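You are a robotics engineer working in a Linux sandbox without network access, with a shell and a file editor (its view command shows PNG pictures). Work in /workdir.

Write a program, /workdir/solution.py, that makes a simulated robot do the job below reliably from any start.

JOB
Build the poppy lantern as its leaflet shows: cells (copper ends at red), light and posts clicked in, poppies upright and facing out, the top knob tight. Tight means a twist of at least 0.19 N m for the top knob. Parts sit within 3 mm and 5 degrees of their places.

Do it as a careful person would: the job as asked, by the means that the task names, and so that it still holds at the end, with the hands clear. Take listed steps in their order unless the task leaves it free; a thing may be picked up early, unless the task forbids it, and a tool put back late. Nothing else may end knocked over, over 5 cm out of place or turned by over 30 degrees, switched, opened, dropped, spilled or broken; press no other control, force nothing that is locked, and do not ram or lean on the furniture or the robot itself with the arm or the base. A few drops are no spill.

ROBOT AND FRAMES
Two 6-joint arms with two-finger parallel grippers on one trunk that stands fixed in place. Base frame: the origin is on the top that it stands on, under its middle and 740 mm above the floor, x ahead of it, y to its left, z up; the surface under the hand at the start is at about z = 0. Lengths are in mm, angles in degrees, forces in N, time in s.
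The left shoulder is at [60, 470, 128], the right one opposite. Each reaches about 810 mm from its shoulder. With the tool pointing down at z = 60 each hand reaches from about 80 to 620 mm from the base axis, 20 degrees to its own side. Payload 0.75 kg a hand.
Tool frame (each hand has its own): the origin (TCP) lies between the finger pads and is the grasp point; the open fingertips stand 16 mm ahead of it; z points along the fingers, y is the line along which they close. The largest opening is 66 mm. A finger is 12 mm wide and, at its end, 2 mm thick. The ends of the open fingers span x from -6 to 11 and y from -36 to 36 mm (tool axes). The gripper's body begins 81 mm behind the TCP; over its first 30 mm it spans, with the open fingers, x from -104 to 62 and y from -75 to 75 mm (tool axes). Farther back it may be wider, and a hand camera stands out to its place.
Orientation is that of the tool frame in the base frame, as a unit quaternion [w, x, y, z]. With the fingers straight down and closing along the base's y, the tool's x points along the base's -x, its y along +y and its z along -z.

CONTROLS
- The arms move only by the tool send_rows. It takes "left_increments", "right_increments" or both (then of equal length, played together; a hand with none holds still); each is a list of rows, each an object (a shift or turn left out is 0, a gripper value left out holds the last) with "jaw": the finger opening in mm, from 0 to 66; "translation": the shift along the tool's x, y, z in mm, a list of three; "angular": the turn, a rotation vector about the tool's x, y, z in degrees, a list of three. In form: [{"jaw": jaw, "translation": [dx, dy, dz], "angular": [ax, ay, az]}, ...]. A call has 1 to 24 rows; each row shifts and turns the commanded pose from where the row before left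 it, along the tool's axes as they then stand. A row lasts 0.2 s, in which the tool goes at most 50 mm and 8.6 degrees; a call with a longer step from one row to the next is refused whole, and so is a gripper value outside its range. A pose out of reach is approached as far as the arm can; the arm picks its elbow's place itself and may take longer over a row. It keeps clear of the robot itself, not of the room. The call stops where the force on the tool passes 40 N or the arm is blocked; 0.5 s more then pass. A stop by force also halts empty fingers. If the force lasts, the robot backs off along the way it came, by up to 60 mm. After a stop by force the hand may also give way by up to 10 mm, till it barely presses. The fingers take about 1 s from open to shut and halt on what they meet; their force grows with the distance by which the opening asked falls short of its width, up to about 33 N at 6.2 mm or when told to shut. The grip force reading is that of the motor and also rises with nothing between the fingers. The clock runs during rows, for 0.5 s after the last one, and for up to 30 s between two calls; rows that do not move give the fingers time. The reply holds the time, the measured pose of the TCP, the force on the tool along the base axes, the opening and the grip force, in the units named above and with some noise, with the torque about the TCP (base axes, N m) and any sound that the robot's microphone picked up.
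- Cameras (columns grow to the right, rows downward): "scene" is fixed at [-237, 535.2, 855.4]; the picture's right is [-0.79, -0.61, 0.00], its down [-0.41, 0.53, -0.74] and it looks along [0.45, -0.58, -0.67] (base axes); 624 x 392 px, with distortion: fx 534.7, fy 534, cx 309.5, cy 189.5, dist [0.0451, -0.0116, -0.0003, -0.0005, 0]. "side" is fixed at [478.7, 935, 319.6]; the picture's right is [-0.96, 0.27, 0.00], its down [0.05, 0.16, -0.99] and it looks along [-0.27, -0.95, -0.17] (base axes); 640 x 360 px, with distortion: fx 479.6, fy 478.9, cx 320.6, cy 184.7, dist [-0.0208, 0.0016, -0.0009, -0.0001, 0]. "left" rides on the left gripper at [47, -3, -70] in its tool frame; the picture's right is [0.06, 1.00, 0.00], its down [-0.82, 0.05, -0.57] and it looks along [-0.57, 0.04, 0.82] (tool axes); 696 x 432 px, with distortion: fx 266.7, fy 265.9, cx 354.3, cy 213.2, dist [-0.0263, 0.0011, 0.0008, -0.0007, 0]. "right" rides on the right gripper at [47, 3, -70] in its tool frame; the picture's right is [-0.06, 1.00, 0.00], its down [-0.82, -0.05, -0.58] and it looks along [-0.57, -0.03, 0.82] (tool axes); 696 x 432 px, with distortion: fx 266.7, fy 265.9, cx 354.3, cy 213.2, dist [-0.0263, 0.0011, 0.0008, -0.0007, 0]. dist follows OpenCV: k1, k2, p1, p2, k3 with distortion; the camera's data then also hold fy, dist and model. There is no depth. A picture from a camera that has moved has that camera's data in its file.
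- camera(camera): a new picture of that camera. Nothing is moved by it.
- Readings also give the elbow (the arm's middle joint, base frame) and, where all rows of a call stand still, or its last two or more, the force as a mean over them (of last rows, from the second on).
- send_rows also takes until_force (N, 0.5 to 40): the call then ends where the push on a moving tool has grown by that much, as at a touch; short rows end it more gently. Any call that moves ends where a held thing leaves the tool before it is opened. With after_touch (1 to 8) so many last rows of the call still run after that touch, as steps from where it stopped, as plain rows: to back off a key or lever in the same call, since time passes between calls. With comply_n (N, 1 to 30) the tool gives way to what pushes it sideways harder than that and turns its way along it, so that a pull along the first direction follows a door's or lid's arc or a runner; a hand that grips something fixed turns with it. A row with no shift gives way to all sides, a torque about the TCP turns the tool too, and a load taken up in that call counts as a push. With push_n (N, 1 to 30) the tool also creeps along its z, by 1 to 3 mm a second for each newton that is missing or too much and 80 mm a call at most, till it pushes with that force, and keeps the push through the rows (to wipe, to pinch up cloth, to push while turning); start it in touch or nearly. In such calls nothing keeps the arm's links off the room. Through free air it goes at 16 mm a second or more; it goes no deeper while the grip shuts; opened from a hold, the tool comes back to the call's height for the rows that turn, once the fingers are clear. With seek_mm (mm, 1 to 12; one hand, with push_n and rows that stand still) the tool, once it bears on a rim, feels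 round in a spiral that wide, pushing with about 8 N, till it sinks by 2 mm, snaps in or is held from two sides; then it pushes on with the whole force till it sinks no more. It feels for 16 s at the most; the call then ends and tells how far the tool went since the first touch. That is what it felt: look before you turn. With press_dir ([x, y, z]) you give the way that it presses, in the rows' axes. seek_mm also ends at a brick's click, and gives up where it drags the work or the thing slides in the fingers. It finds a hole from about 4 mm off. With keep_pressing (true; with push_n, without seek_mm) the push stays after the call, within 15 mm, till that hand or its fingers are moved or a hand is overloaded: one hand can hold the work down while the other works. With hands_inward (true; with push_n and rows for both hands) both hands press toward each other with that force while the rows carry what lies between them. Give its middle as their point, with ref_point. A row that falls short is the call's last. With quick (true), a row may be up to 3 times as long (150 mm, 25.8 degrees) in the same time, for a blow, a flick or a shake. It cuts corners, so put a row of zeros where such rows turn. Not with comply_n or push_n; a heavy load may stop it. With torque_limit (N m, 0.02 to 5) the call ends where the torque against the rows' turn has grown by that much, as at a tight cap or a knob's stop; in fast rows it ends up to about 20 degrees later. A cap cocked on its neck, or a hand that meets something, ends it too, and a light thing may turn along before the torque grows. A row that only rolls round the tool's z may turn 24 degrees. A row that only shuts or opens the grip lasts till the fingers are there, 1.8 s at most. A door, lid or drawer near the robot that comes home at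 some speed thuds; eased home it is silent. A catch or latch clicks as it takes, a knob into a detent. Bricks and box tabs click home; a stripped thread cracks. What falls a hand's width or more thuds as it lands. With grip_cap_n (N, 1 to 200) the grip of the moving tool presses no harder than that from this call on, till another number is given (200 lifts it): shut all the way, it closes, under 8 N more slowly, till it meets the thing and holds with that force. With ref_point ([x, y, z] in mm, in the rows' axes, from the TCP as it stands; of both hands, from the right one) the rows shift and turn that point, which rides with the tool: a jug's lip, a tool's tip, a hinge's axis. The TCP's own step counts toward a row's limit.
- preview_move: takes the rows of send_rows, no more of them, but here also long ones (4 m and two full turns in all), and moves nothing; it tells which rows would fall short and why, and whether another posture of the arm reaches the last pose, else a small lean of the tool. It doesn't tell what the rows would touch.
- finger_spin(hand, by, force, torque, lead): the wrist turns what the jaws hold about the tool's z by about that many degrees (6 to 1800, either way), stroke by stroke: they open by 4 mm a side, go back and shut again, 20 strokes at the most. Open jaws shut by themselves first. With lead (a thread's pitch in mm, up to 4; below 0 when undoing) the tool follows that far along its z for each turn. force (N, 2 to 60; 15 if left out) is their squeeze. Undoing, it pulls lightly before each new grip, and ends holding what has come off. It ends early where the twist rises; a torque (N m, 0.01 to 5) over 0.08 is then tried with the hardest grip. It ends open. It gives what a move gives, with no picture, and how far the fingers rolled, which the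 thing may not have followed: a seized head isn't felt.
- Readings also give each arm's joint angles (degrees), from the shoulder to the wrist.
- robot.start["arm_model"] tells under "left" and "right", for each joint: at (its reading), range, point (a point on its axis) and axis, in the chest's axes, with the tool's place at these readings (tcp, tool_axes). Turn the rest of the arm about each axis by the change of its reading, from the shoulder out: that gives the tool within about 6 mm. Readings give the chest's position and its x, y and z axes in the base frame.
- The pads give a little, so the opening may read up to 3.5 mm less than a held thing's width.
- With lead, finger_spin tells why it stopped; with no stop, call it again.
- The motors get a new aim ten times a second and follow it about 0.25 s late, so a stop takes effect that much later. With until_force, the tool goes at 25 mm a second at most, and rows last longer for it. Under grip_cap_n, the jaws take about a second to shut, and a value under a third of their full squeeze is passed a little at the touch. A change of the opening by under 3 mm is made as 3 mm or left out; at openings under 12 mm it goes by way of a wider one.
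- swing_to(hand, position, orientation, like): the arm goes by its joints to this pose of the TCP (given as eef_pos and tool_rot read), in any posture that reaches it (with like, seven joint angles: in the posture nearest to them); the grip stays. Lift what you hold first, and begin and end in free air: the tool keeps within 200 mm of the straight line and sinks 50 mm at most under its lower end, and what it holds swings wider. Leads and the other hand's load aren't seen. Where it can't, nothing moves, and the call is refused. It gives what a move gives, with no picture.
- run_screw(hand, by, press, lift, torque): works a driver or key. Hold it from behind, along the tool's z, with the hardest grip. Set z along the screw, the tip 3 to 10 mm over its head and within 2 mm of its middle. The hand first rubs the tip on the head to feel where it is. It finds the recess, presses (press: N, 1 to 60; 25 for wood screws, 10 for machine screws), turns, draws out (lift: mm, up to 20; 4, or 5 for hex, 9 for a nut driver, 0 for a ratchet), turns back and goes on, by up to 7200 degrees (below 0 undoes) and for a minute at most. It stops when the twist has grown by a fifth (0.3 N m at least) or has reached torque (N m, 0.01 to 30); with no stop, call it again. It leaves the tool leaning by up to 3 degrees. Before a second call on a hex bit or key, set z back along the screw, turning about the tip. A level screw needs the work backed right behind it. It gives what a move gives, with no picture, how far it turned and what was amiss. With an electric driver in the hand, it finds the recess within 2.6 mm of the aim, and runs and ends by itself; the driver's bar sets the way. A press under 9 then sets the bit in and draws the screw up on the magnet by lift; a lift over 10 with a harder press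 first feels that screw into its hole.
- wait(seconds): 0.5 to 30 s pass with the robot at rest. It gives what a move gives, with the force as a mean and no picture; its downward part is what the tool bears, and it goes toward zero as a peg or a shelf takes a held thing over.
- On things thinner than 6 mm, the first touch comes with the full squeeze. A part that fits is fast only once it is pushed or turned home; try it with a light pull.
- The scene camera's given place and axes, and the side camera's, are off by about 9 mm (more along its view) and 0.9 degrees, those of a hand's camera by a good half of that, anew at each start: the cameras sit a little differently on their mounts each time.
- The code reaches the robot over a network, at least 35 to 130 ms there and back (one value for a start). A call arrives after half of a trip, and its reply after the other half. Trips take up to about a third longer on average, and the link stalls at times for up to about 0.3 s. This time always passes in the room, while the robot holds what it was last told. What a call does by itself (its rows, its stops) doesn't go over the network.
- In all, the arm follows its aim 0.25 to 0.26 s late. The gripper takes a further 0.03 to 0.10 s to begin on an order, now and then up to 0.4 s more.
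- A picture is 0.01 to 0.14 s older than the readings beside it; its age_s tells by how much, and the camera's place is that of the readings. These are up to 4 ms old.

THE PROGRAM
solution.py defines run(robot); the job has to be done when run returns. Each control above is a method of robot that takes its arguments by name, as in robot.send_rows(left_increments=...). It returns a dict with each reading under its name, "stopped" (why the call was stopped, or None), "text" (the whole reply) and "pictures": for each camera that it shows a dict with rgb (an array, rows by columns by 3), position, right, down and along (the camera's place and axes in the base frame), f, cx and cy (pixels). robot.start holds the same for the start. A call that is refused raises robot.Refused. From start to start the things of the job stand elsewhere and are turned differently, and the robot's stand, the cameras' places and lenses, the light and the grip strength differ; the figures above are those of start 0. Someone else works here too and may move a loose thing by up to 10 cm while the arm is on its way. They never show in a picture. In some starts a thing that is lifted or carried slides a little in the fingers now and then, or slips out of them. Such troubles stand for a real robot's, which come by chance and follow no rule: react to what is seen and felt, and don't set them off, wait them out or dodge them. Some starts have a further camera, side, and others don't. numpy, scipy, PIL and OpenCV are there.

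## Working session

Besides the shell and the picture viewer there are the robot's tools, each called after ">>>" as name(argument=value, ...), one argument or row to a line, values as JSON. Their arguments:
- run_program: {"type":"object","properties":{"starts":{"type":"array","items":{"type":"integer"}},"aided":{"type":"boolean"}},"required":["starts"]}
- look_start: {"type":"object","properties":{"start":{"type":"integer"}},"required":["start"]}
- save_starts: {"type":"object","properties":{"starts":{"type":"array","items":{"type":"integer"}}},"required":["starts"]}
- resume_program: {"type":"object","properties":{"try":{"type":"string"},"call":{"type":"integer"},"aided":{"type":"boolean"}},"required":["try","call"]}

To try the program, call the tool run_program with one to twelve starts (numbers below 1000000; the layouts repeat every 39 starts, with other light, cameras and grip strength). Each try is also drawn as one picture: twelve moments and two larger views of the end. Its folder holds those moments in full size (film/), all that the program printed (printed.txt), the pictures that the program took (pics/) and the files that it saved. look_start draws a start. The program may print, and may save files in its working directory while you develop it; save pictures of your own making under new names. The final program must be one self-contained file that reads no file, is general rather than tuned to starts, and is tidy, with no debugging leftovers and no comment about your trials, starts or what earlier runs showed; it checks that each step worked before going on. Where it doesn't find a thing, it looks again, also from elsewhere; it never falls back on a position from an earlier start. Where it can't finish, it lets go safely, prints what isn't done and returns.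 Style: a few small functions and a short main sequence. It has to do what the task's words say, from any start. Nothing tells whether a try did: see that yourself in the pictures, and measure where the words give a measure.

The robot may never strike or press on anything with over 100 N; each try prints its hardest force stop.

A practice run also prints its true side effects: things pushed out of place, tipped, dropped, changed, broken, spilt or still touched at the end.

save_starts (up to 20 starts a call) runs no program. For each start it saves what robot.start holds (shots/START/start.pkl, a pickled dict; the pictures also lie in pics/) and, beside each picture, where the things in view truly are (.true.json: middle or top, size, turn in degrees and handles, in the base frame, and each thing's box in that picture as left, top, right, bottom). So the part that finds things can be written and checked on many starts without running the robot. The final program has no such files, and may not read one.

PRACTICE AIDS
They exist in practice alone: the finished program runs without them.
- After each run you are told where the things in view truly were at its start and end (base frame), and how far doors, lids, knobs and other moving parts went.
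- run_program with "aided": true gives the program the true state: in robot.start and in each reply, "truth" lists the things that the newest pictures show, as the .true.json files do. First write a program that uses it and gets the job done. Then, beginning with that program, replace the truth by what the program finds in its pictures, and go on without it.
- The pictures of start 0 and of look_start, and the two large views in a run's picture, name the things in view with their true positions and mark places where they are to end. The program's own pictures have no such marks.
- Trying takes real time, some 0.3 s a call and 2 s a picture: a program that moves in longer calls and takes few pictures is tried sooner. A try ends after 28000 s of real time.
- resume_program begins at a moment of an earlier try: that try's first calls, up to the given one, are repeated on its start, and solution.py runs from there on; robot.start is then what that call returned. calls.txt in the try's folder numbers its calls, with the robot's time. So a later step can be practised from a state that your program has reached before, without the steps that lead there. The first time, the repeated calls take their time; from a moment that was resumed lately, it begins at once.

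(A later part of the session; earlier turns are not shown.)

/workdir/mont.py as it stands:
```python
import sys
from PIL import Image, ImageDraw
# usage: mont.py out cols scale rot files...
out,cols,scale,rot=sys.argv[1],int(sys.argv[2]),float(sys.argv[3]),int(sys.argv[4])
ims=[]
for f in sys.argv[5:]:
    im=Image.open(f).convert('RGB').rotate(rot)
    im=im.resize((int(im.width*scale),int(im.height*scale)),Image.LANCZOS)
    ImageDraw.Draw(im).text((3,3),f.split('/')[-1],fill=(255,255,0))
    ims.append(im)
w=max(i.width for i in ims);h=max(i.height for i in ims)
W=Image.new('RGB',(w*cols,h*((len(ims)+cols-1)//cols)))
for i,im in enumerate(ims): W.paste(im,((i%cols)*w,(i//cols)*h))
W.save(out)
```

>>> run_program(
  starts=[226,227,228,229,230,231,232,233],
)

```text
start 226: the program ran to its end; ended at 1665 s after 859 calls; force stops 0; side effects: none; picture: runs/056_start226/film.png
truly, at the start (base frame, mm): lantern base middle [261.0, -60.0, 21.0], turned -92.0 degrees; poppy pane middle [260.0, 101.0, 52.0], turned -74.0 degrees; poppy pane middle [294.0, 111.0, 52.0], turned -74.0 degrees; poppy pane middle [334.0, 123.0, 52.0], turned -74.0 degrees; poppy pane middle [368.0, 132.0, 52.0], turned -74.0 degrees; top frame middle [450.0, -270.0, 24.0], turned -90.0 degrees; lantern roof middle [425.0, -125.0, 19.0], turned -101.0 degrees; lantern cell middle [104.0, -155.0, 7.0], turned 3.0 degrees; lantern cell middle [349.0, -198.0, 7.0], turned -54.0 degrees; light stick middle [210.0, -348.0, 14.0], turned 148.0 degrees; grooved post middle [352.0, -280.0, 65.0], turned -104.0 degrees; grooved post middle [343.0, -318.0, 65.0], turned -104.0 degrees; grooved post middle [333.0, -356.0, 65.0], turned -104.0 degrees; grooved post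 middle [324.0, -394.0, 65.0], turned -104.0 degrees; top knob middle [409.0, 7.0, 15.0], turned -153.0 degrees; panel rack middle [314.0, 117.0, 10.0], turned -74.0 degrees
truly, at the end (base frame, mm): lantern base middle [261.0, -59.0, 21.0], turned -92.0 degrees; poppy pane middle [259.0, -104.0, 74.0], turned -2.0 degrees; poppy pane middle [216.0, -57.0, 74.0], turned -93.0 degrees; poppy pane middle [308.0, -61.0, 74.0], turned 88.0 degrees; poppy pane middle [264.0, -13.0, 74.0], turned 177.0 degrees; top frame middle [261.0, -58.0, 146.0], turned -93.0 degrees; lantern roof middle [260.0, -58.0, 145.0], turned -3.0 degrees; lantern cell middle [235.0, -58.0, 37.0], turned -92.0 degrees; lantern cell middle [287.0, -60.0, 37.0], turned -92.0 degrees; light stick middle [261.0, -59.0, 52.0], turned -3.0 degrees; grooved post middle [309.0, -15.0, 73.0], turned -92.0 degrees; grooved post middle [305.0, -107.0, 73.0], turned -93.0 degrees; grooved post middle [213.0, -103.0, 73.0], turned -93.0 degrees; grooved post middle [217.0, -11.0, 73.0], turned -92.0 degrees; top knob middle [261.0, -58.0, 178.0], turned -152.0 degrees; terminal block middle [234.0, 375.0, 20.0], turned -90.0 degrees
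Setback: the right arm could not follow.
Done: the lantern is built.

start 227: the program ran to its end; ended at 2289 s after 1097 calls; force stops 0; side effects: none; picture: runs/056_start227/film.png
truly, at the start (base frame, mm): lantern base middle [255.0, -83.0, 21.0], turned -74.0 degrees; poppy pane middle [219.0, 75.0, 52.0], turned -87.0 degrees; poppy pane middle [255.0, 77.0, 52.0], turned -87.0 degrees; poppy pane middle [295.0, 79.0, 52.0], turned -87.0 degrees; poppy pane middle [331.0, 82.0, 52.0], turned -87.0 degrees; top frame middle [421.0, -322.0, 24.0], turned 161.0 degrees; lantern roof middle [425.0, -65.0, 19.0], turned -86.0 degrees; lantern cell middle [94.0, -145.0, 7.0], turned -138.0 degrees; lantern cell middle [192.0, -239.0, 17.0], turned -89.0 degrees; light stick middle [145.0, -350.0, 16.0], turned -177.0 degrees; grooved post middle [239.0, -215.0, 65.0], turned -89.0 degrees; grooved post middle [240.0, -254.0, 65.0], turned -89.0 degrees; grooved post middle [241.0, -293.0, 65.0], turned -89.0 degrees; grooved post middle [242.0, -332.0, 65.0], turned -89.0 degrees; top knob middle [403.0, 53.0, 15.0], turned 78.0 degrees; panel rack middle [275.0, 78.0, 10.0], turned -87.0 degrees
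truly, at the end (base frame, mm): lantern base middle [254.0, -82.0, 21.0], turned -74.0 degrees; poppy pane middle [298.0, -70.0, 74.0], turned 106.0 degrees; poppy pane middle [241.0, -38.0, 74.0], turned -164.0 degrees; poppy pane middle [267.0, -126.0, 74.0], turned 16.0 degrees; poppy pane middle [210.0, -95.0, 74.0], turned -74.0 degrees; top frame middle [254.0, -83.0, 146.0], turned -164.0 degrees; lantern roof middle [253.0, -83.0, 145.0], turned -74.0 degrees; lantern cell middle [279.0, -75.0, 38.0], turned -74.0 degrees; lantern cell middle [229.0, -90.0, 37.0], turned -74.0 degrees; light stick middle [254.0, -82.0, 52.0], turned 14.0 degrees; grooved post middle [286.0, -26.0, 73.0], turned -74.0 degrees; grooved post middle [223.0, -139.0, 73.0], turned -74.0 degrees; grooved post middle [311.0, -114.0, 73.0], turned -164.0 degrees; grooved post middle [198.0, -51.0, 73.0], turned 16.0 degrees; top knob middle [254.0, -83.0, 178.0], turned 45.0 degrees; parts stand middle [190.0, -278.0, 10.0], turned -90.0 degrees
Setback: the base hung on to the roof.
Setback: the base hung on to the roof.
Setback: the base hung on to the roof.
Setback: the base hung on to the roof.
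Done: the lantern is built.

start 228: the program ran to its end; ended at 1556 s after 829 calls; force stops 0; side effects: none; picture: runs/056_start228/film.png
truly, at the start (base frame, mm): lantern base middle [285.0, -114.0, 21.0], turned 8.0 degrees; poppy pane middle [277.0, 49.0, 52.0], turned -103.0 degrees; poppy pane middle [312.0, 41.0, 52.0], turned -103.0 degrees; poppy pane middle [352.0, 31.0, 52.0], turned -103.0 degrees; poppy pane middle [387.0, 23.0, 52.0], turned -103.0 degrees; top frame middle [442.0, -289.0, 24.0], turned -92.0 degrees; lantern roof middle [441.0, -115.0, 19.0], turned -90.0 degrees; lantern cell middle [128.0, -188.0, 7.0], turned -118.0 degrees; lantern cell middle [282.0, -240.0, 17.0], turned -90.0 degrees; light stick middle [225.0, -404.0, 10.0], turned 100.0 degrees; grooved post middle [330.0, -216.0, 65.0], turned -90.0 degrees; grooved post middle [330.0, -255.0, 65.0], turned -90.0 degrees; grooved post middle [330.0, -294.0, 65.0], turned -90.0 degrees; grooved post middle [330.0, -333.0, 65.0], turned -90.0 degrees; top knob middle [478.0, 87.0, 15.0], turned 38.0 degrees; spacer sleeve middle [410.0, 456.0, 26.0], turned 90.0 degrees
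truly, at the end (base frame, mm): lantern base middle [284.0, -114.0, 21.0], turned 8.0 degrees; poppy pane middle [330.0, -107.0, 74.0], turned 98.0 degrees; poppy pane middle [291.0, -159.0, 74.0], turned 8.0 degrees; poppy pane middle [239.0, -120.0, 74.0], turned -82.0 degrees; poppy pane middle [278.0, -68.0, 74.0], turned -172.0 degrees; top frame middle [284.0, -114.0, 146.0], turned -82.0 degrees; lantern roof middle [284.0, -113.0, 145.0], turned -82.0 degrees; lantern cell middle [281.0, -88.0, 37.0], turned 8.0 degrees; lantern cell middle [288.0, -139.0, 37.0], turned 8.0 degrees; light stick middle [284.0, -114.0, 52.0], turned 7.0 degrees; grooved post middle [323.0, -62.0, 73.0], turned 8.0 degrees; grooved post middle [336.0, -153.0, 73.0], turned -82.0 degrees; grooved post middle [245.0, -166.0, 73.0], turned -82.0 degrees; grooved post middle [232.0, -75.0, 73.0], turned -82.0 degrees; top knob middle [284.0, -114.0, 178.0], turned 37.0 degrees; motor driver middle [326.0, 415.0, 22.0], turned -90.0 degrees
Setback: the knob is not where it was.
Done: the lantern is built.

start 229: the program ran to its end; ended at 1580 s after 831 calls; force stops 0; side effects: none; picture: runs/056_start229/film.png
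truly, at the start (base frame, mm): lantern base middle [176.0, -49.0, 21.0], turned 94.0 degrees; poppy pane middle [158.0, 145.0, 52.0], turned -114.0 degrees; poppy pane middle [190.0, 131.0, 52.0], turned -114.0 degrees; poppy pane middle [228.0, 114.0, 52.0], turned -114.0 degrees; poppy pane middle [261.0, 100.0, 52.0], turned -114.0 degrees; top frame middle [401.0, -246.0, 24.0], turned -83.0 degrees; lantern roof middle [393.0, -59.0, 19.0], turned -88.0 degrees; lantern cell middle [110.0, -168.0, 7.0], turned 99.0 degrees; lantern cell middle [225.0, -210.0, 17.0], turned -81.0 degrees; light stick middle [249.0, -320.0, 15.0], turned -125.0 degrees; grooved post middle [269.0, -179.0, 65.0], turned -81.0 degrees; grooved post middle [275.0, -218.0, 65.0], turned -81.0 degrees; grooved post middle [281.0, -256.0, 65.0], turned -81.0 degrees; grooved post middle [287.0, -295.0, 65.0], turned -81.0 degrees; top knob middle [383.0, 47.0, 15.0], turned 169.0 degrees; panel rack middle [209.0, 123.0, 10.0], turned -114.0 degrees
truly, at the end (base frame, mm): lantern base middle [176.0, -50.0, 21.0], turned 93.0 degrees; poppy pane middle [174.0, -4.0, 74.0], turned -177.0 degrees; poppy pane middle [222.0, -47.0, 74.0], turned 93.0 degrees; poppy pane middle [178.0, -95.0, 74.0], turned 3.0 degrees; poppy pane middle [130.0, -52.0, 74.0], turned -87.0 degrees; top frame middle [175.0, -50.0, 146.0], turned -87.0 degrees; lantern roof middle [176.0, -49.0, 145.0], turned -88.0 degrees; lantern cell middle [150.0, -51.0, 37.0], turned 92.0 degrees; lantern cell middle [202.0, -49.0, 37.0], turned 93.0 degrees; light stick middle [176.0, -50.0, 52.0], turned -177.0 degrees; grooved post middle [224.0, -93.0, 73.0], turned 3.0 degrees; grooved post middle [219.0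, -1.0, 73.0], turned 3.0 degrees; grooved post middle [132.0, -98.0, 73.0], turned -87.0 degrees; grooved post middle [127.0, -7.0, 73.0], turned -87.0 degrees; top knob middle [175.0, -50.0, 178.0], turned 165.0 degrees; motor driver middle [276.0, 385.0, 22.0], turned -90.0 degrees
Setback: the right arm could not follow.
Done: the lantern is built.

start 230: the program ran to its end; ended at 1784 s after 947 calls; force stops 0; side effects: none; picture: runs/056_start230/film.png
truly, at the start (base frame, mm): lantern base middle [195.0, -83.0, 21.0], turned 2.0 degrees; poppy pane middle [295.0, 47.0, 52.0], turned -56.0 degrees; poppy pane middle [325.0, 67.0, 52.0], turned -56.0 degrees; poppy pane middle [359.0, 90.0, 52.0], turned -56.0 degrees; poppy pane middle [389.0, 110.0, 52.0], turned -56.0 degrees; top frame middle [449.0, -292.0, 24.0], turned -88.0 degrees; lantern roof middle [426.0, -124.0, 19.0], turned -104.0 degrees; lantern cell middle [185.0, -202.0, 13.0], turned 35.0 degrees; lantern cell middle [244.0, -225.0, 17.0], turned -85.0 degrees; light stick middle [235.0, -384.0, 10.0], turned 170.0 degrees; grooved post middle [290.0, -197.0, 65.0], turned -85.0 degrees; grooved post middle [293.0, -236.0, 65.0], turned -85.0 degrees; grooved post middle [297.0, -275.0, 65.0], turned -85.0 degrees; grooved post middle [300.0, -314.0, 65.0], turned -85.0 degrees; top knob middle [464.0, 2.0, 15.0], turned 71.0 degrees; spacer sleeve middle [410.0, 456.0, 26.0], turned 90.0 degrees
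truly, at the end (base frame, mm): lantern base middle [195.0, -83.0, 21.0], turned 2.0 degrees; poppy pane middle [194.0, -37.0, 74.0], turned -178.0 degrees; poppy pane middle [241.0, -82.0, 74.0], turned 92.0 degrees; poppy pane middle [196.0, -129.0, 74.0], turned 1.0 degrees; poppy pane middle [149.0, -84.0, 74.0], turned -89.0 degrees; top frame middle [195.0, -83.0, 146.0], turned 1.0 degrees; lantern roof middle [194.0, -83.0, 145.0], turned -89.0 degrees; lantern cell middle [194.0, -57.0, 37.0], turned 2.0 degrees; lantern cell middle [196.0, -109.0, 37.0], turned 2.0 degrees; light stick middle [195.0, -83.0, 52.0], turned -179.0 degrees; grooved post middle [240.0, -36.0, 73.0], turned -89.0 degrees; grooved post middle [242.0, -128.0, 73.0], turned -88.0 degrees; grooved post middle [150.0, -131.0, 73.0], turned -89.0 degrees; grooved post middle [148.0, -39.0, 73.0], turned 1.0 degrees; top knob middle [195.0, -83.0, 178.0], turned 75.0 degrees; motor driver middle [326.0, 415.0, 22.0], turned -90.0 degrees
Done: the lantern is built.

start 231: the program ran to its end; ended at 1870 s after 932 calls; force stops 0; side effects: none; picture: runs/056_start231/film.png
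truly, at the start (base frame, mm): lantern base middle [283.0, -99.0, 21.0], turned -88.0 degrees; poppy pane middle [159.0, 75.0, 52.0], turned -90.0 degrees; poppy pane middle [195.0, 75.0, 52.0], turned -90.0 degrees; poppy pane middle [236.0, 75.0, 52.0], turned -90.0 degrees; poppy pane middle [272.0, 76.0, 52.0], turned -90.0 degrees; top frame middle [412.0, -303.0, 24.0], turned -85.0 degrees; lantern roof middle [443.0, -93.0, 19.0], turned 175.0 degrees; lantern cell middle [173.0, -187.0, 7.0], turned 29.0 degrees; lantern cell middle [249.0, -282.0, 17.0], turned -110.0 degrees; light stick middle [140.0, -33.0, 10.0], turned 51.0 degrees; grooved post middle [302.0, -276.0, 65.0], turned -110.0 degrees; grooved post middle [289.0, -313.0, 65.0], turned -110.0 degrees; grooved post middle [276.0, -350.0, 65.0], turned -110.0 degrees; grooved post middle [263.0, -386.0, 65.0], turned -110.0 degrees; top knob middle [401.0, 117.0, 15.0], turned -2.0 degrees; panel rack middle [216.0, 75.0, 10.0], turned -90.0 degrees
truly, at the end (base frame, mm): lantern base middle [267.0, -89.0, 21.0], turned -85.0 degrees; poppy pane middle [313.0, -85.0, 74.0], turned 95.0 degrees; poppy pane middle [263.0, -42.0, 74.0], turned -175.0 degrees; poppy pane middle [221.0, -92.0, 74.0], turned -85.0 degrees; poppy pane middle [271.0, -134.0, 74.0], turned 4.0 degrees; top frame middle [267.0, -89.0, 146.0], turned -86.0 degrees; lantern roof middle [267.0, -89.0, 145.0], turned -177.0 degrees; lantern cell middle [293.0, -87.0, 37.0], turned -86.0 degrees; lantern cell middle [241.0, -91.0, 37.0], turned -86.0 degrees; light stick middle [267.0, -89.0, 52.0], turned -176.0 degrees; grooved post middle [309.0, -39.0, 73.0], turned -85.0 degrees; grooved post middle [317.0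, -131.0, 73.0], turned -85.0 degrees; grooved post middle [225.0, -139.0, 73.0], turned -85.0 degrees; grooved post middle [217.0, -47.0, 73.0], turned 5.0 degrees; top knob middle [267.0, -89.0, 178.0], turned -145.0 degrees; motor driver middle [326.0, 415.0, 22.0], turned -90.0 degrees
Setback: the roof is not where it was.
Done: the lantern is built.

start 232: the program ran to its end; ended at 1669 s after 857 calls; force stops 0; side effects: none; picture: runs/056_start232/film.png
truly, at the start (base frame, mm): lantern base middle [187.0, -80.0, 21.0], turned -163.0 degrees; poppy pane middle [270.0, 71.0, 52.0], turned -69.0 degrees; poppy pane middle [303.0, 84.0, 52.0], turned -69.0 degrees; poppy pane middle [341.0, 99.0, 52.0], turned -69.0 degrees; poppy pane middle [375.0, 112.0, 52.0], turned -69.0 degrees; top frame middle [467.0, -369.0, 24.0], turned 15.0 degrees; lantern roof middle [406.0, -111.0, 19.0], turned -119.0 degrees; lantern cell middle [78.0, -105.0, 7.0], turned -107.0 degrees; lantern cell middle [170.0, -276.0, 7.0], turned 94.0 degrees; light stick middle [103.0, -246.0, 10.0], turned -101.0 degrees; grooved post middle [333.0, -253.0, 65.0], turned -99.0 degrees; grooved post middle [327.0, -291.0, 65.0], turned -99.0 degrees; grooved post middle [320.0, -329.0, 65.0], turned -99.0 degrees; grooved post middle [314.0, -368.0, 65.0], turned -99.0 degrees; top knob middle [475.0, 49.0, 15.0], turned 144.0 degrees; panel rack middle [322.0, 92.0, 10.0], turned -69.0 degrees
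truly, at the end (base frame, mm): lantern base middle [189.0, -79.0, 21.0], turned -163.0 degrees; poppy pane middle [145.0, -92.0, 74.0], turned -73.0 degrees; poppy pane middle [201.0, -123.0, 74.0], turned 17.0 degrees; poppy pane middle [176.0, -35.0, 74.0], turned -163.0 degrees; poppy pane middle [233.0, -66.0, 74.0], turned 107.0 degrees; top frame middle [188.0, -79.0, 146.0], turned 106.0 degrees; lantern roof middle [189.0, -79.0, 145.0], turned -75.0 degrees; lantern cell middle [181.0, -54.0, 37.0], turned -163.0 degrees; lantern cell middle [196.0, -104.0, 38.0], turned -164.0 degrees; light stick middle [189.0, -79.0, 52.0], turned -74.0 degrees; grooved post middle [246.0, -110.0, 73.0], turned -74.0 degrees; grooved post middle [219.0, -22.0, 73.0], turned -73.0 degrees; grooved post middle [158.0, -137.0, 73.0], turned 16.0 degrees; grooved post middle [131.0, -48.0, 73.0], turned 16.0 degrees; top knob middle [188.0, -79.0, 178.0], turned 88.0 degrees; motor driver middle [326.0, 415.0, 22.0], turned -90.0 degrees
Setback: the light stick is not where it was.
Done: the lantern is built.

start 233: the program ran to its end; ended at 1465 s after 766 calls; force stops 0; side effects: none; picture: runs/056_start233/film.png
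truly, at the start (base frame, mm): lantern base middle [201.0, -197.0, 21.0], turned -85.0 degrees; poppy pane middle [88.0, -25.0, 52.0], turned -76.0 degrees; poppy pane middle [123.0, -16.0, 52.0], turned -76.0 degrees; poppy pane middle [163.0, -6.0, 52.0], turned -76.0 degrees; poppy pane middle [198.0, 2.0, 52.0], turned -76.0 degrees; top frame middle [400.0, -370.0, 24.0], turned -90.0 degrees; lantern roof middle [391.0, -219.0, 19.0], turned 90.0 degrees; lantern cell middle [75.0, -202.0, 7.0], turned -71.0 degrees; lantern cell middle [126.0, -320.0, 7.0], turned 94.0 degrees; light stick middle [321.0, -350.0, 10.0], turned -22.0 degrees; grooved post middle [280.0, -317.0, 65.0], turned -90.0 degrees; grooved post middle [280.0, -356.0, 65.0], turned -90.0 degrees; grooved post middle [280.0, -395.0, 65.0], turned -90.0 degrees; grooved post middle [280.0, -434.0, 65.0], turned -90.0 degrees; top knob middle [327.0, -90.0, 15.0], turned -20.0 degrees; control box leaflet middle [577.0, 450.0, 133.0], turned -90.0 degrees
truly, at the end (base frame, mm): lantern base middle [201.0, -197.0, 21.0], turned -86.0 degrees; poppy pane middle [156.0, -201.0, 74.0], turned -85.0 degrees; poppy pane middle [198.0, -151.0, 74.0], turned -176.0 degrees; poppy pane middle [205.0, -243.0, 74.0], turned 4.0 degrees; poppy pane middle [247.0, -193.0, 74.0], turned 95.0 degrees; top frame middle [201.0, -197.0, 146.0], turned -86.0 degrees; lantern roof middle [201.0, -197.0, 145.0], turned 93.0 degrees; lantern cell middle [227.0, -195.0, 37.0], turned -86.0 degrees; light stick middle [201.0, -197.0, 52.0], turned -175.0 degrees; grooved post middle [244.0, -148.0, 73.0], turned 3.0 degrees; grooved post middle [251.0, -240.0, 73.0], turned -86.0 degrees; grooved post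 middle [159.0, -247.0, 73.0], turned 4.0 degrees; grooved post middle [152.0, -155.0, 73.0], turned 4.0 degrees; top knob middle [201.0, -197.0, 178.0], turned -13.0 degrees; spacer sleeve middle [360.0, 356.0, 26.0], turned 90.0 degrees; motor driver middle [276.0, 315.0, 22.0], turned -90.0 degrees
Done: the lantern is built.
```

```bash
cd /workdir; sort -k4 -n /tmp/mem.txt | tail -2; cat > tl.py <<'P'
import sys,glob,os,json
r=sys.argv[1]; calls=[l.split() for l in open(f'runs/{r}/calls.txt')]
pics=sorted((os.path.basename(p) for p in glob.glob(f'runs/{r}/pics/*.png')), key=lambda p:int(p.split('_')[0]))
cams=[c for c in calls if c[3]=='camera']; pics=pics[len(pics)-len(cams):]; name={c[0]:p[:-4] for c,p in zip(cams,pics)}
a,b=float(sys.argv[2]),float(sys.argv[3]); out=[]; n=0; t0=0
for c in calls:
    t=float(c[1])
    if a<=t<=b:
        if c[3]=='send_rows': out.append('%.1f'%(t-t0))
        else: out.append('[%s %d %s]'%(c[0],t,name.get(c[0],c[3][:4])) if c[3]!='preview_move' else 'P')
    t0=t
print(' '.join(out))
P
for r in 226 229 227; do echo $r; grep wait runs/056_start$r/calls.txt | tr '\n' ';'; echo; done; python tl.py 056_start227 1150 2050
```

```text
05:34:43 Mem: 3984 1919 1865 13 470 2065 6.59 3.33 1.28 2/166 16054
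05:33:43 Mem: 3984 1952 1827 13 475 2031 7.80 2.53 0.89 11/166 16048
226
581 1206.0 s wait;585 1211.2 s wait;853 1650.9 s wait;855 1653.8 s wait;
229
530 1074.8 s wait;534 1080.8 s wait;825 1564.6 s wait;827 1567.6 s wait;
227
685 1462.6 s wait;687 1465.6 s wait;735 1593.7 s wait;737 1596.6 s wait;786 1716.8 s wait;788 1719.8 s wait;837 1848.4 s wait;839 1851.4 s wait;1091 2276.6 s wait;1093 2279.3 s wait;
2.0 [537 1151 592_right] 6.4 4.0 3.6 P 6.6 [543 1171 598_left] [544 1172 599_right] 6.7 2.6 2.6 2.5 1.2 1.2 1.2 1.2 1.1 1.2 1.6 1.6 1.5 1.6 1.6 1.6 1.6 1.6 1.1 1.2 1.2 1.3 2.0 2.8 [569 1215 625_left] [570 1216 626_right] 3.7 4.8 P [574 1224 630_right] 1.8 2.6 2.5 [578 1231 634_right] 2.6 2.0 2.1 [582 1238 638_right] 5.4 4.3 P 6.4 [587 1254 643_left] [588 1254 644_right] 9.9 2.6 2.6 2.5 2.7 1.2 1.1 1.2 1.2 1.2 1.2 1.2 2.0 2.7 [603 1288 660_left] [604 1288 661_right] 10.2 2.9 P [608 1301 665_right] 1.8 2.5 [611 1305 668_right] 2.2 2.0 2.2 [615 1312 672_right] 3.5 P 4.9 [619 1320 676_left] [620 1321 677_right] 9.2 2.5 2.6 2.6 2.6 2.6 2.5 2.6 2.6 2.6 1.1 1.2 1.2 1.2 1.2 1.2 1.1 18.0 2.6 [640 1383 swin] 1.2 P 3.8 [644 1388 702_left] [645 1388 703_right] 3.3 2.6 1.2 1.2 1.1 1.2 12.6 1.6 2.6 [655 1416 swin] [656 1416 715_left] [657 1416 716_right] 3.6 1.2 P [661 1421 720_right] 6.0 2.6 [664 1430 723_right] 2.1 2.3 1.4 2.6 [669 1438 728_right] 2.4 1.1 1.2 1.2 1.2 1.2 1.5 1.6 1.6 1.2 1.2 1.2 1.2 2.0 2.5 [685 1462 wait] 1.4 [687 1465 wait] 1.4 3.4 5.4 1.8 1.2 1.2 2.8 2.6 [696 1485 755_right] 4.4 [698 1490 758_right] 2.6 [700 1492 760_right] 3.6 [702 1496 762_right] 13.9 1.2 5.0 [706 1516 766_left] 3.5 [708 1520 768_left] 29.8 3.4 P [712 1553 772_right] 6.0 2.6 [715 1561 775_right] 2.3 2.1 1.6 2.6 [720 1570 781_right] 2.3 1.2 1.2 1.2 1.1 1.2 1.6 1.6 1.6 1.1 1.2 1.2 2.4 2.6 [735 1593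 wait] 1.4 [737 1596 wait] 1.4 3.4 3.1 1.1 1.2 2.1 2.6 [745 1611 806_right] 2.8 [747 1614 808_right] 2.9 [749 1617 810_right] 1.8 [751 1619 812_right] 13.5 1.2 4.2 [755 1638 816_left] 2.3 [757 1640 818_left] 29.1 3.4 P [761 1673 823_right] 5.8 2.6 2.5 [765 1684 827_right] 2.2 2.2 1.4 2.6 [770 1692 832_right] 2.3 1.4 1.1 1.2 1.2 1.2 1.6 1.5 1.6 1.2 1.2 1.2 1.1 2.0 2.6 [786 1716 wait] 1.4 [788 1719 wait] 1.3 3.4 3.7 1.1 1.2 3.8 2.7 [796 1737 858_right] 4.5 [798 1741 860_right] 2.6 [800 1744 862_right] 2.9 [802 1747 864_right] 15.6 3.0 1.2 3.2 [807 1770 870_left] 2.9 [809 1773 872_left] 31.0 3.4 P [813 1807 876_right] 6.0 2.6 [816 1816 879_right] 2.2 2.0 1.1 2.6 [821 1824 884_right] 2.3 1.2 1.2 1.2 1.2 1.2 1.5 1.6 1.6 1.2 1.2 1.1 1.2 2.0 2.6 [837 1848 wait] 1.4 [839 1851 wait] 1.2 3.4 4.4 1.2 1.2 2.0 2.6 [847 1867 911_right] 4.0 [849 1871 913_right] 2.4 [851 1874 915_right] 2.8 [853 1877 917_right] 13.5 1.2 4.7 [857 1896 921_left] 2.1 [859 1898 923_left] 30.1 4.0 P [863 1932 927_right] 2.4 2.6 [866 1937 930_right] 2.2 2.2 1.6 2.9 [871 1946 935_right] 4.8 P 5.9 [875 1957 940_left] [876 1957 941_right] 3.4 2.6 2.6 2.5 2.6 1.2 1.2 1.2 1.2 1.1 9.7 1.6 2.8 [890 1992 swin] [891 1992 956_left] [892 1992 957_right] 3.4 5.2 3.2 P [897 2004 962_right] 1.5 2.5 2.6 [901 2011 966_right] 2.4 2.0 2.2 [905 2017 970_right] 3.6 P 6.0 [909 2027 974_left] [910 2027 975_right] 5.6 2.5 2.6 2.6 2.6 2.5 2.6 1.2
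```

```bash
cd /workdir; p=runs/056_start227/pics; python mont.py v/a.png 3 .9 0 $p/660_left.png $p/676_left.png $p/702_left.png $p/715_left.png $p/716_right.png $p/723_right.png $p/728_right.png $p/940_left.png $p/956_left.png; python tl.py 056_start226 1130 1260; python tl.py 056_start229 1000 1130
```

```text
2.1 [542 1130 594_right] 5.7 2.4 4.0 P 7.2 3.6 1.9 [550 1155 603_left] [551 1155 604_right] 3.3 2.6 2.6 2.5 1.2 1.2 1.1 1.2 1.2 1.1 1.2 1.5 2.8 [565 1178 618_left] [566 1178 619_right] 3.7 2.8 P [570 1185 623_right] 1.8 2.7 2.5 2.6 [575 1195 628_right] 2.2 2.1 2.2 [579 1201 632_right] 2.8 [581 1206 wait] 1.5 1.4 [584 1209 swin] [585 1211 wait] 1.4 3.4 5.4 3.8 1.1 1.2 3.4 2.4 [594 1233 648_right] 3.5 [596 1236 650_right] 3.2 [598 1240 652_right] 3.2 [600 1243 654_right] 3.2 [602 1246 656_right] 2.7 [604 1249 658_right] 5.4
2.6 2.7 2.7 1.2 1.3 1.2 1.3 1.2 1.2 1.7 1.6 1.7 1.6 1.6 1.7 1.6 1.6 1.3 1.2 1.3 1.2 2.5 2.8 [512 1036 565_right] [513 1036 566_left] 3.9 5.6 2.4 P [518 1048 571_right] 1.8 2.6 2.6 [522 1055 575_right] 2.7 2.1 2.2 [526 1063 579_right] 5.9 2.3 2.0 [530 1074 wait] 2.0 1.5 [533 1079 swin] [534 1080 wait] 1.6 1.3 3.8 1.2 1.3 1.2 4.3 2.2 [543 1097 597_right] 3.1 [545 1101 599_right] 5.5 1.1 [548 1107 602_right] 2.1 [550 1110 604_right] 2.5 [552 1112 606_right] 5.3 [554 1118 608_right] 5.0 [556 1123 610_right] 2.9 1.2
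```

View /workdir/v/a.png

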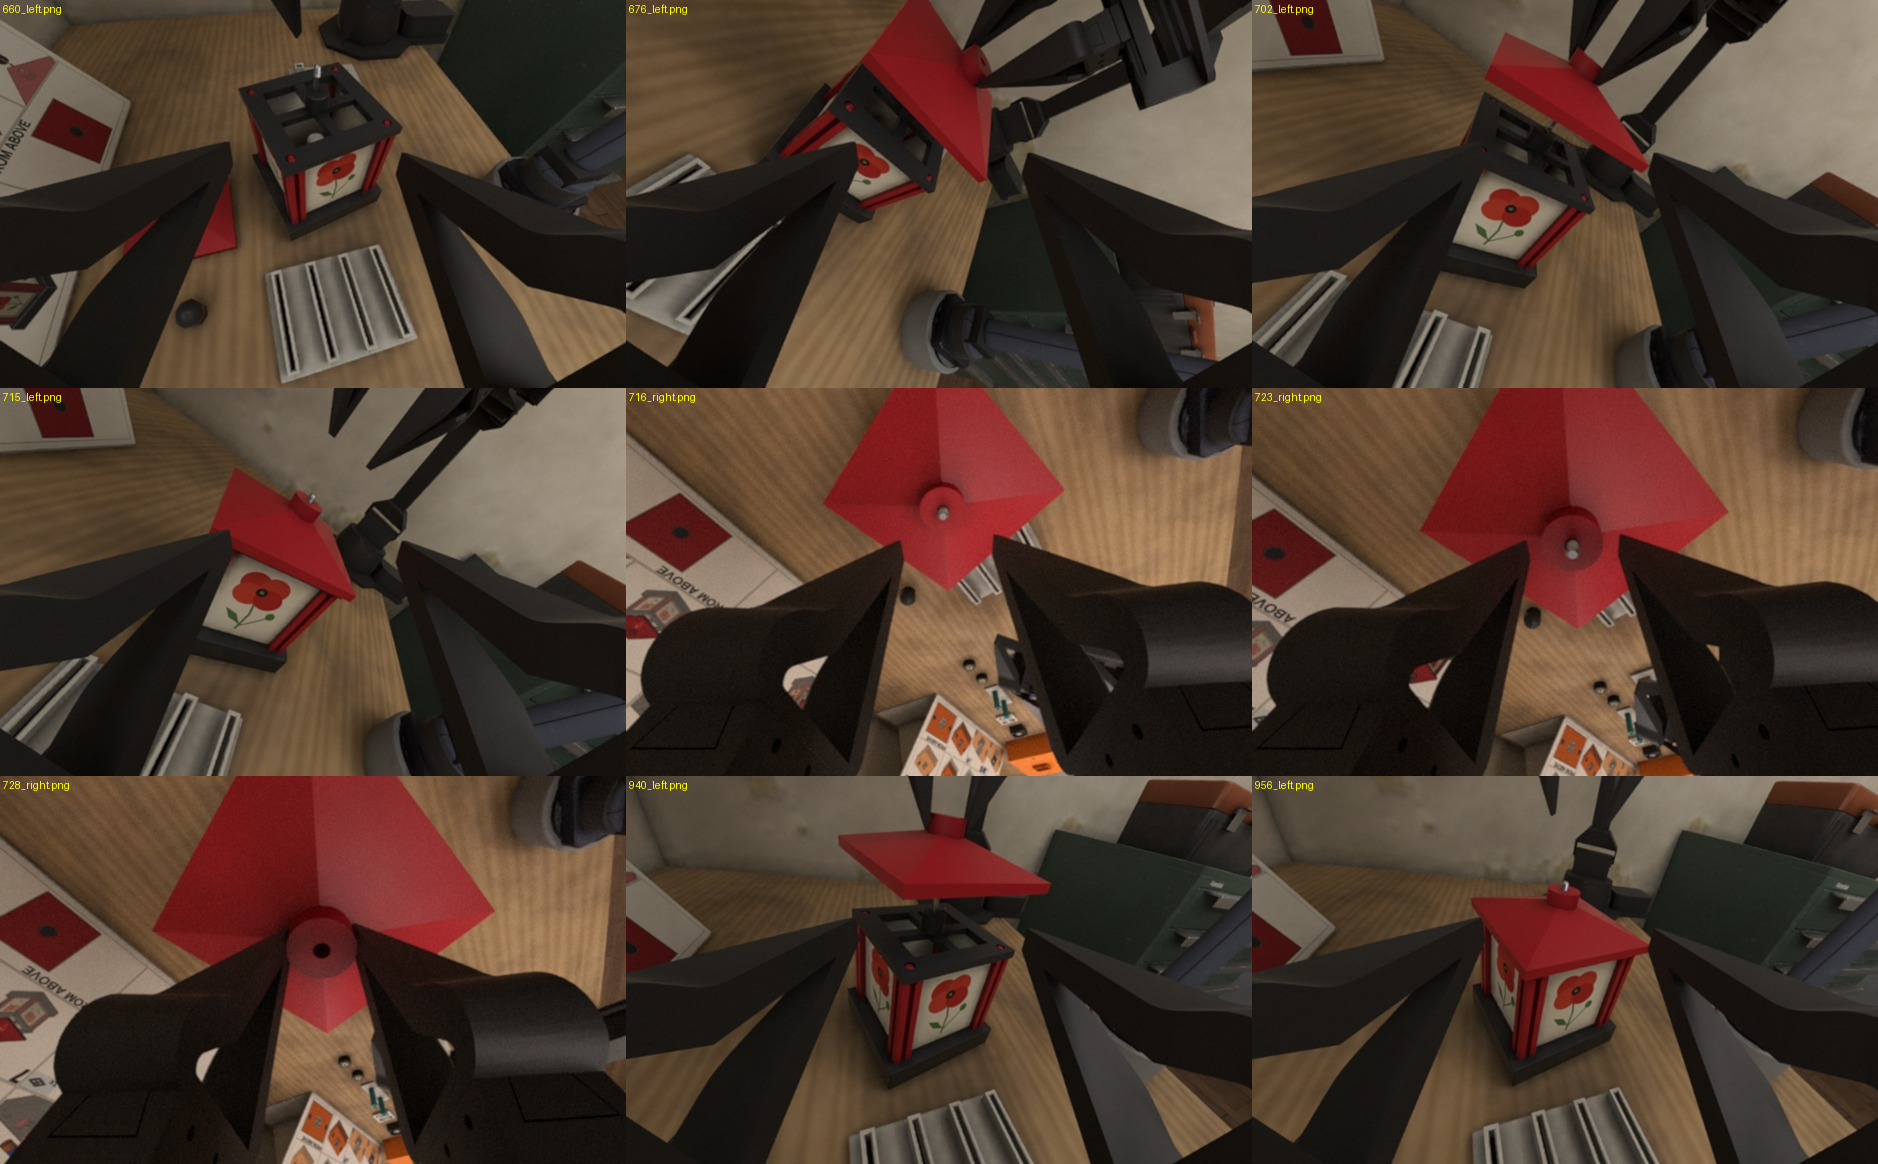

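```bash
cd /workdir; p=runs/056_start226/pics; q=runs/056_start229/pics; python mont.py v/a.png 3 .9 0 $p/628_right.png $p/632_right.png $p/652_right.png $q/575_right.png $q/579_right.png $q/597_right.png $q/602_right.png $q/606_right.png $q/610_right.png; grep -l "left the tool" runs/0*/printed.txt; grep -B4 "left the tool" runs/0[345]*/printed.txt | cut -c1-220
```

```text
runs/026_start6/printed.txt
runs/041_start40/printed.txt
runs/042_start47/printed.txt
runs/055_start223/printed.txt
runs/041_start40/printed.txt- settle [-0.16 -0.4 1.33] [0.01 -0.16 -0.02 -0.1 0.2 -0.09]
runs/041_start40/printed.txt- locate roof 0.77 291.09 [-0.04 0.23 0.18 0.01 -0.02 -0.01]
runs/041_start40/printed.txt- down [0.08 -0.09 -0.17] [0.13 0.15 0.35] F [1.6 0.8 5.6] w 39.5 0.1
runs/041_start40/printed.txt- shut [0.08 -0.09 -0.31] [0.03 0.35 0.25] F [2.6 0.8 6.4] w 26.2 29.5
runs/041_start40/printed.txt: CALL 525 send_rows stopped in row 8 (right hand): the held thing left the tool;
--
runs/042_start47/printed.txt- up [-0.12 0.56 -0.08] [-2. 0.91 -2. ] F [1.1 0.6 -7.7] w 20.2 32.6
runs/042_start47/printed.txt- grip 0.67 338.64 [-0.01 0.1 -0.38 -0.21 -0.19 0.02]
runs/042_start47/printed.txt- fine 0.67 338.64 [0.04 0.17 -0.38 -0.23 -0.17 0.02]
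runs/042_start47/printed.txt-PLACE lean 0.59 True call 572
runs/042_start47/printed.txt: CALL 573 send_rows stopped in row 6 (right hand): the held thing left the tool;
--
runs/055_start223/printed.txt:{'stopped': 'stopped in row 6 (left hand): the held thing left the tool; the commanded pose is now the measured one', 'time_s': 1267.2, 'left_eef_pos': [178.8, -24.0, 247.6], 'left_tool_rot'
--
runs/055_start223/printed.txt-right_elbow: [92.2, -448.0, 431.1]
runs/055_start223/printed.txt-left joints allow a turn about the tool's z of: [240.0, -100.0]
runs/055_start223/printed.txt-chest position: [0.0, -0.0, 128.2]
runs/055_start223/printed.txt-chest axes: [[1.0, 0.0, 0.0], [0.0, 1.0, 0.0], [0.0, 0.0, 1.0]]
runs/055_start223/printed.txt:stopped in row 6 (left hand): the held thing left the tool; the commanded pose is now the measured one
```

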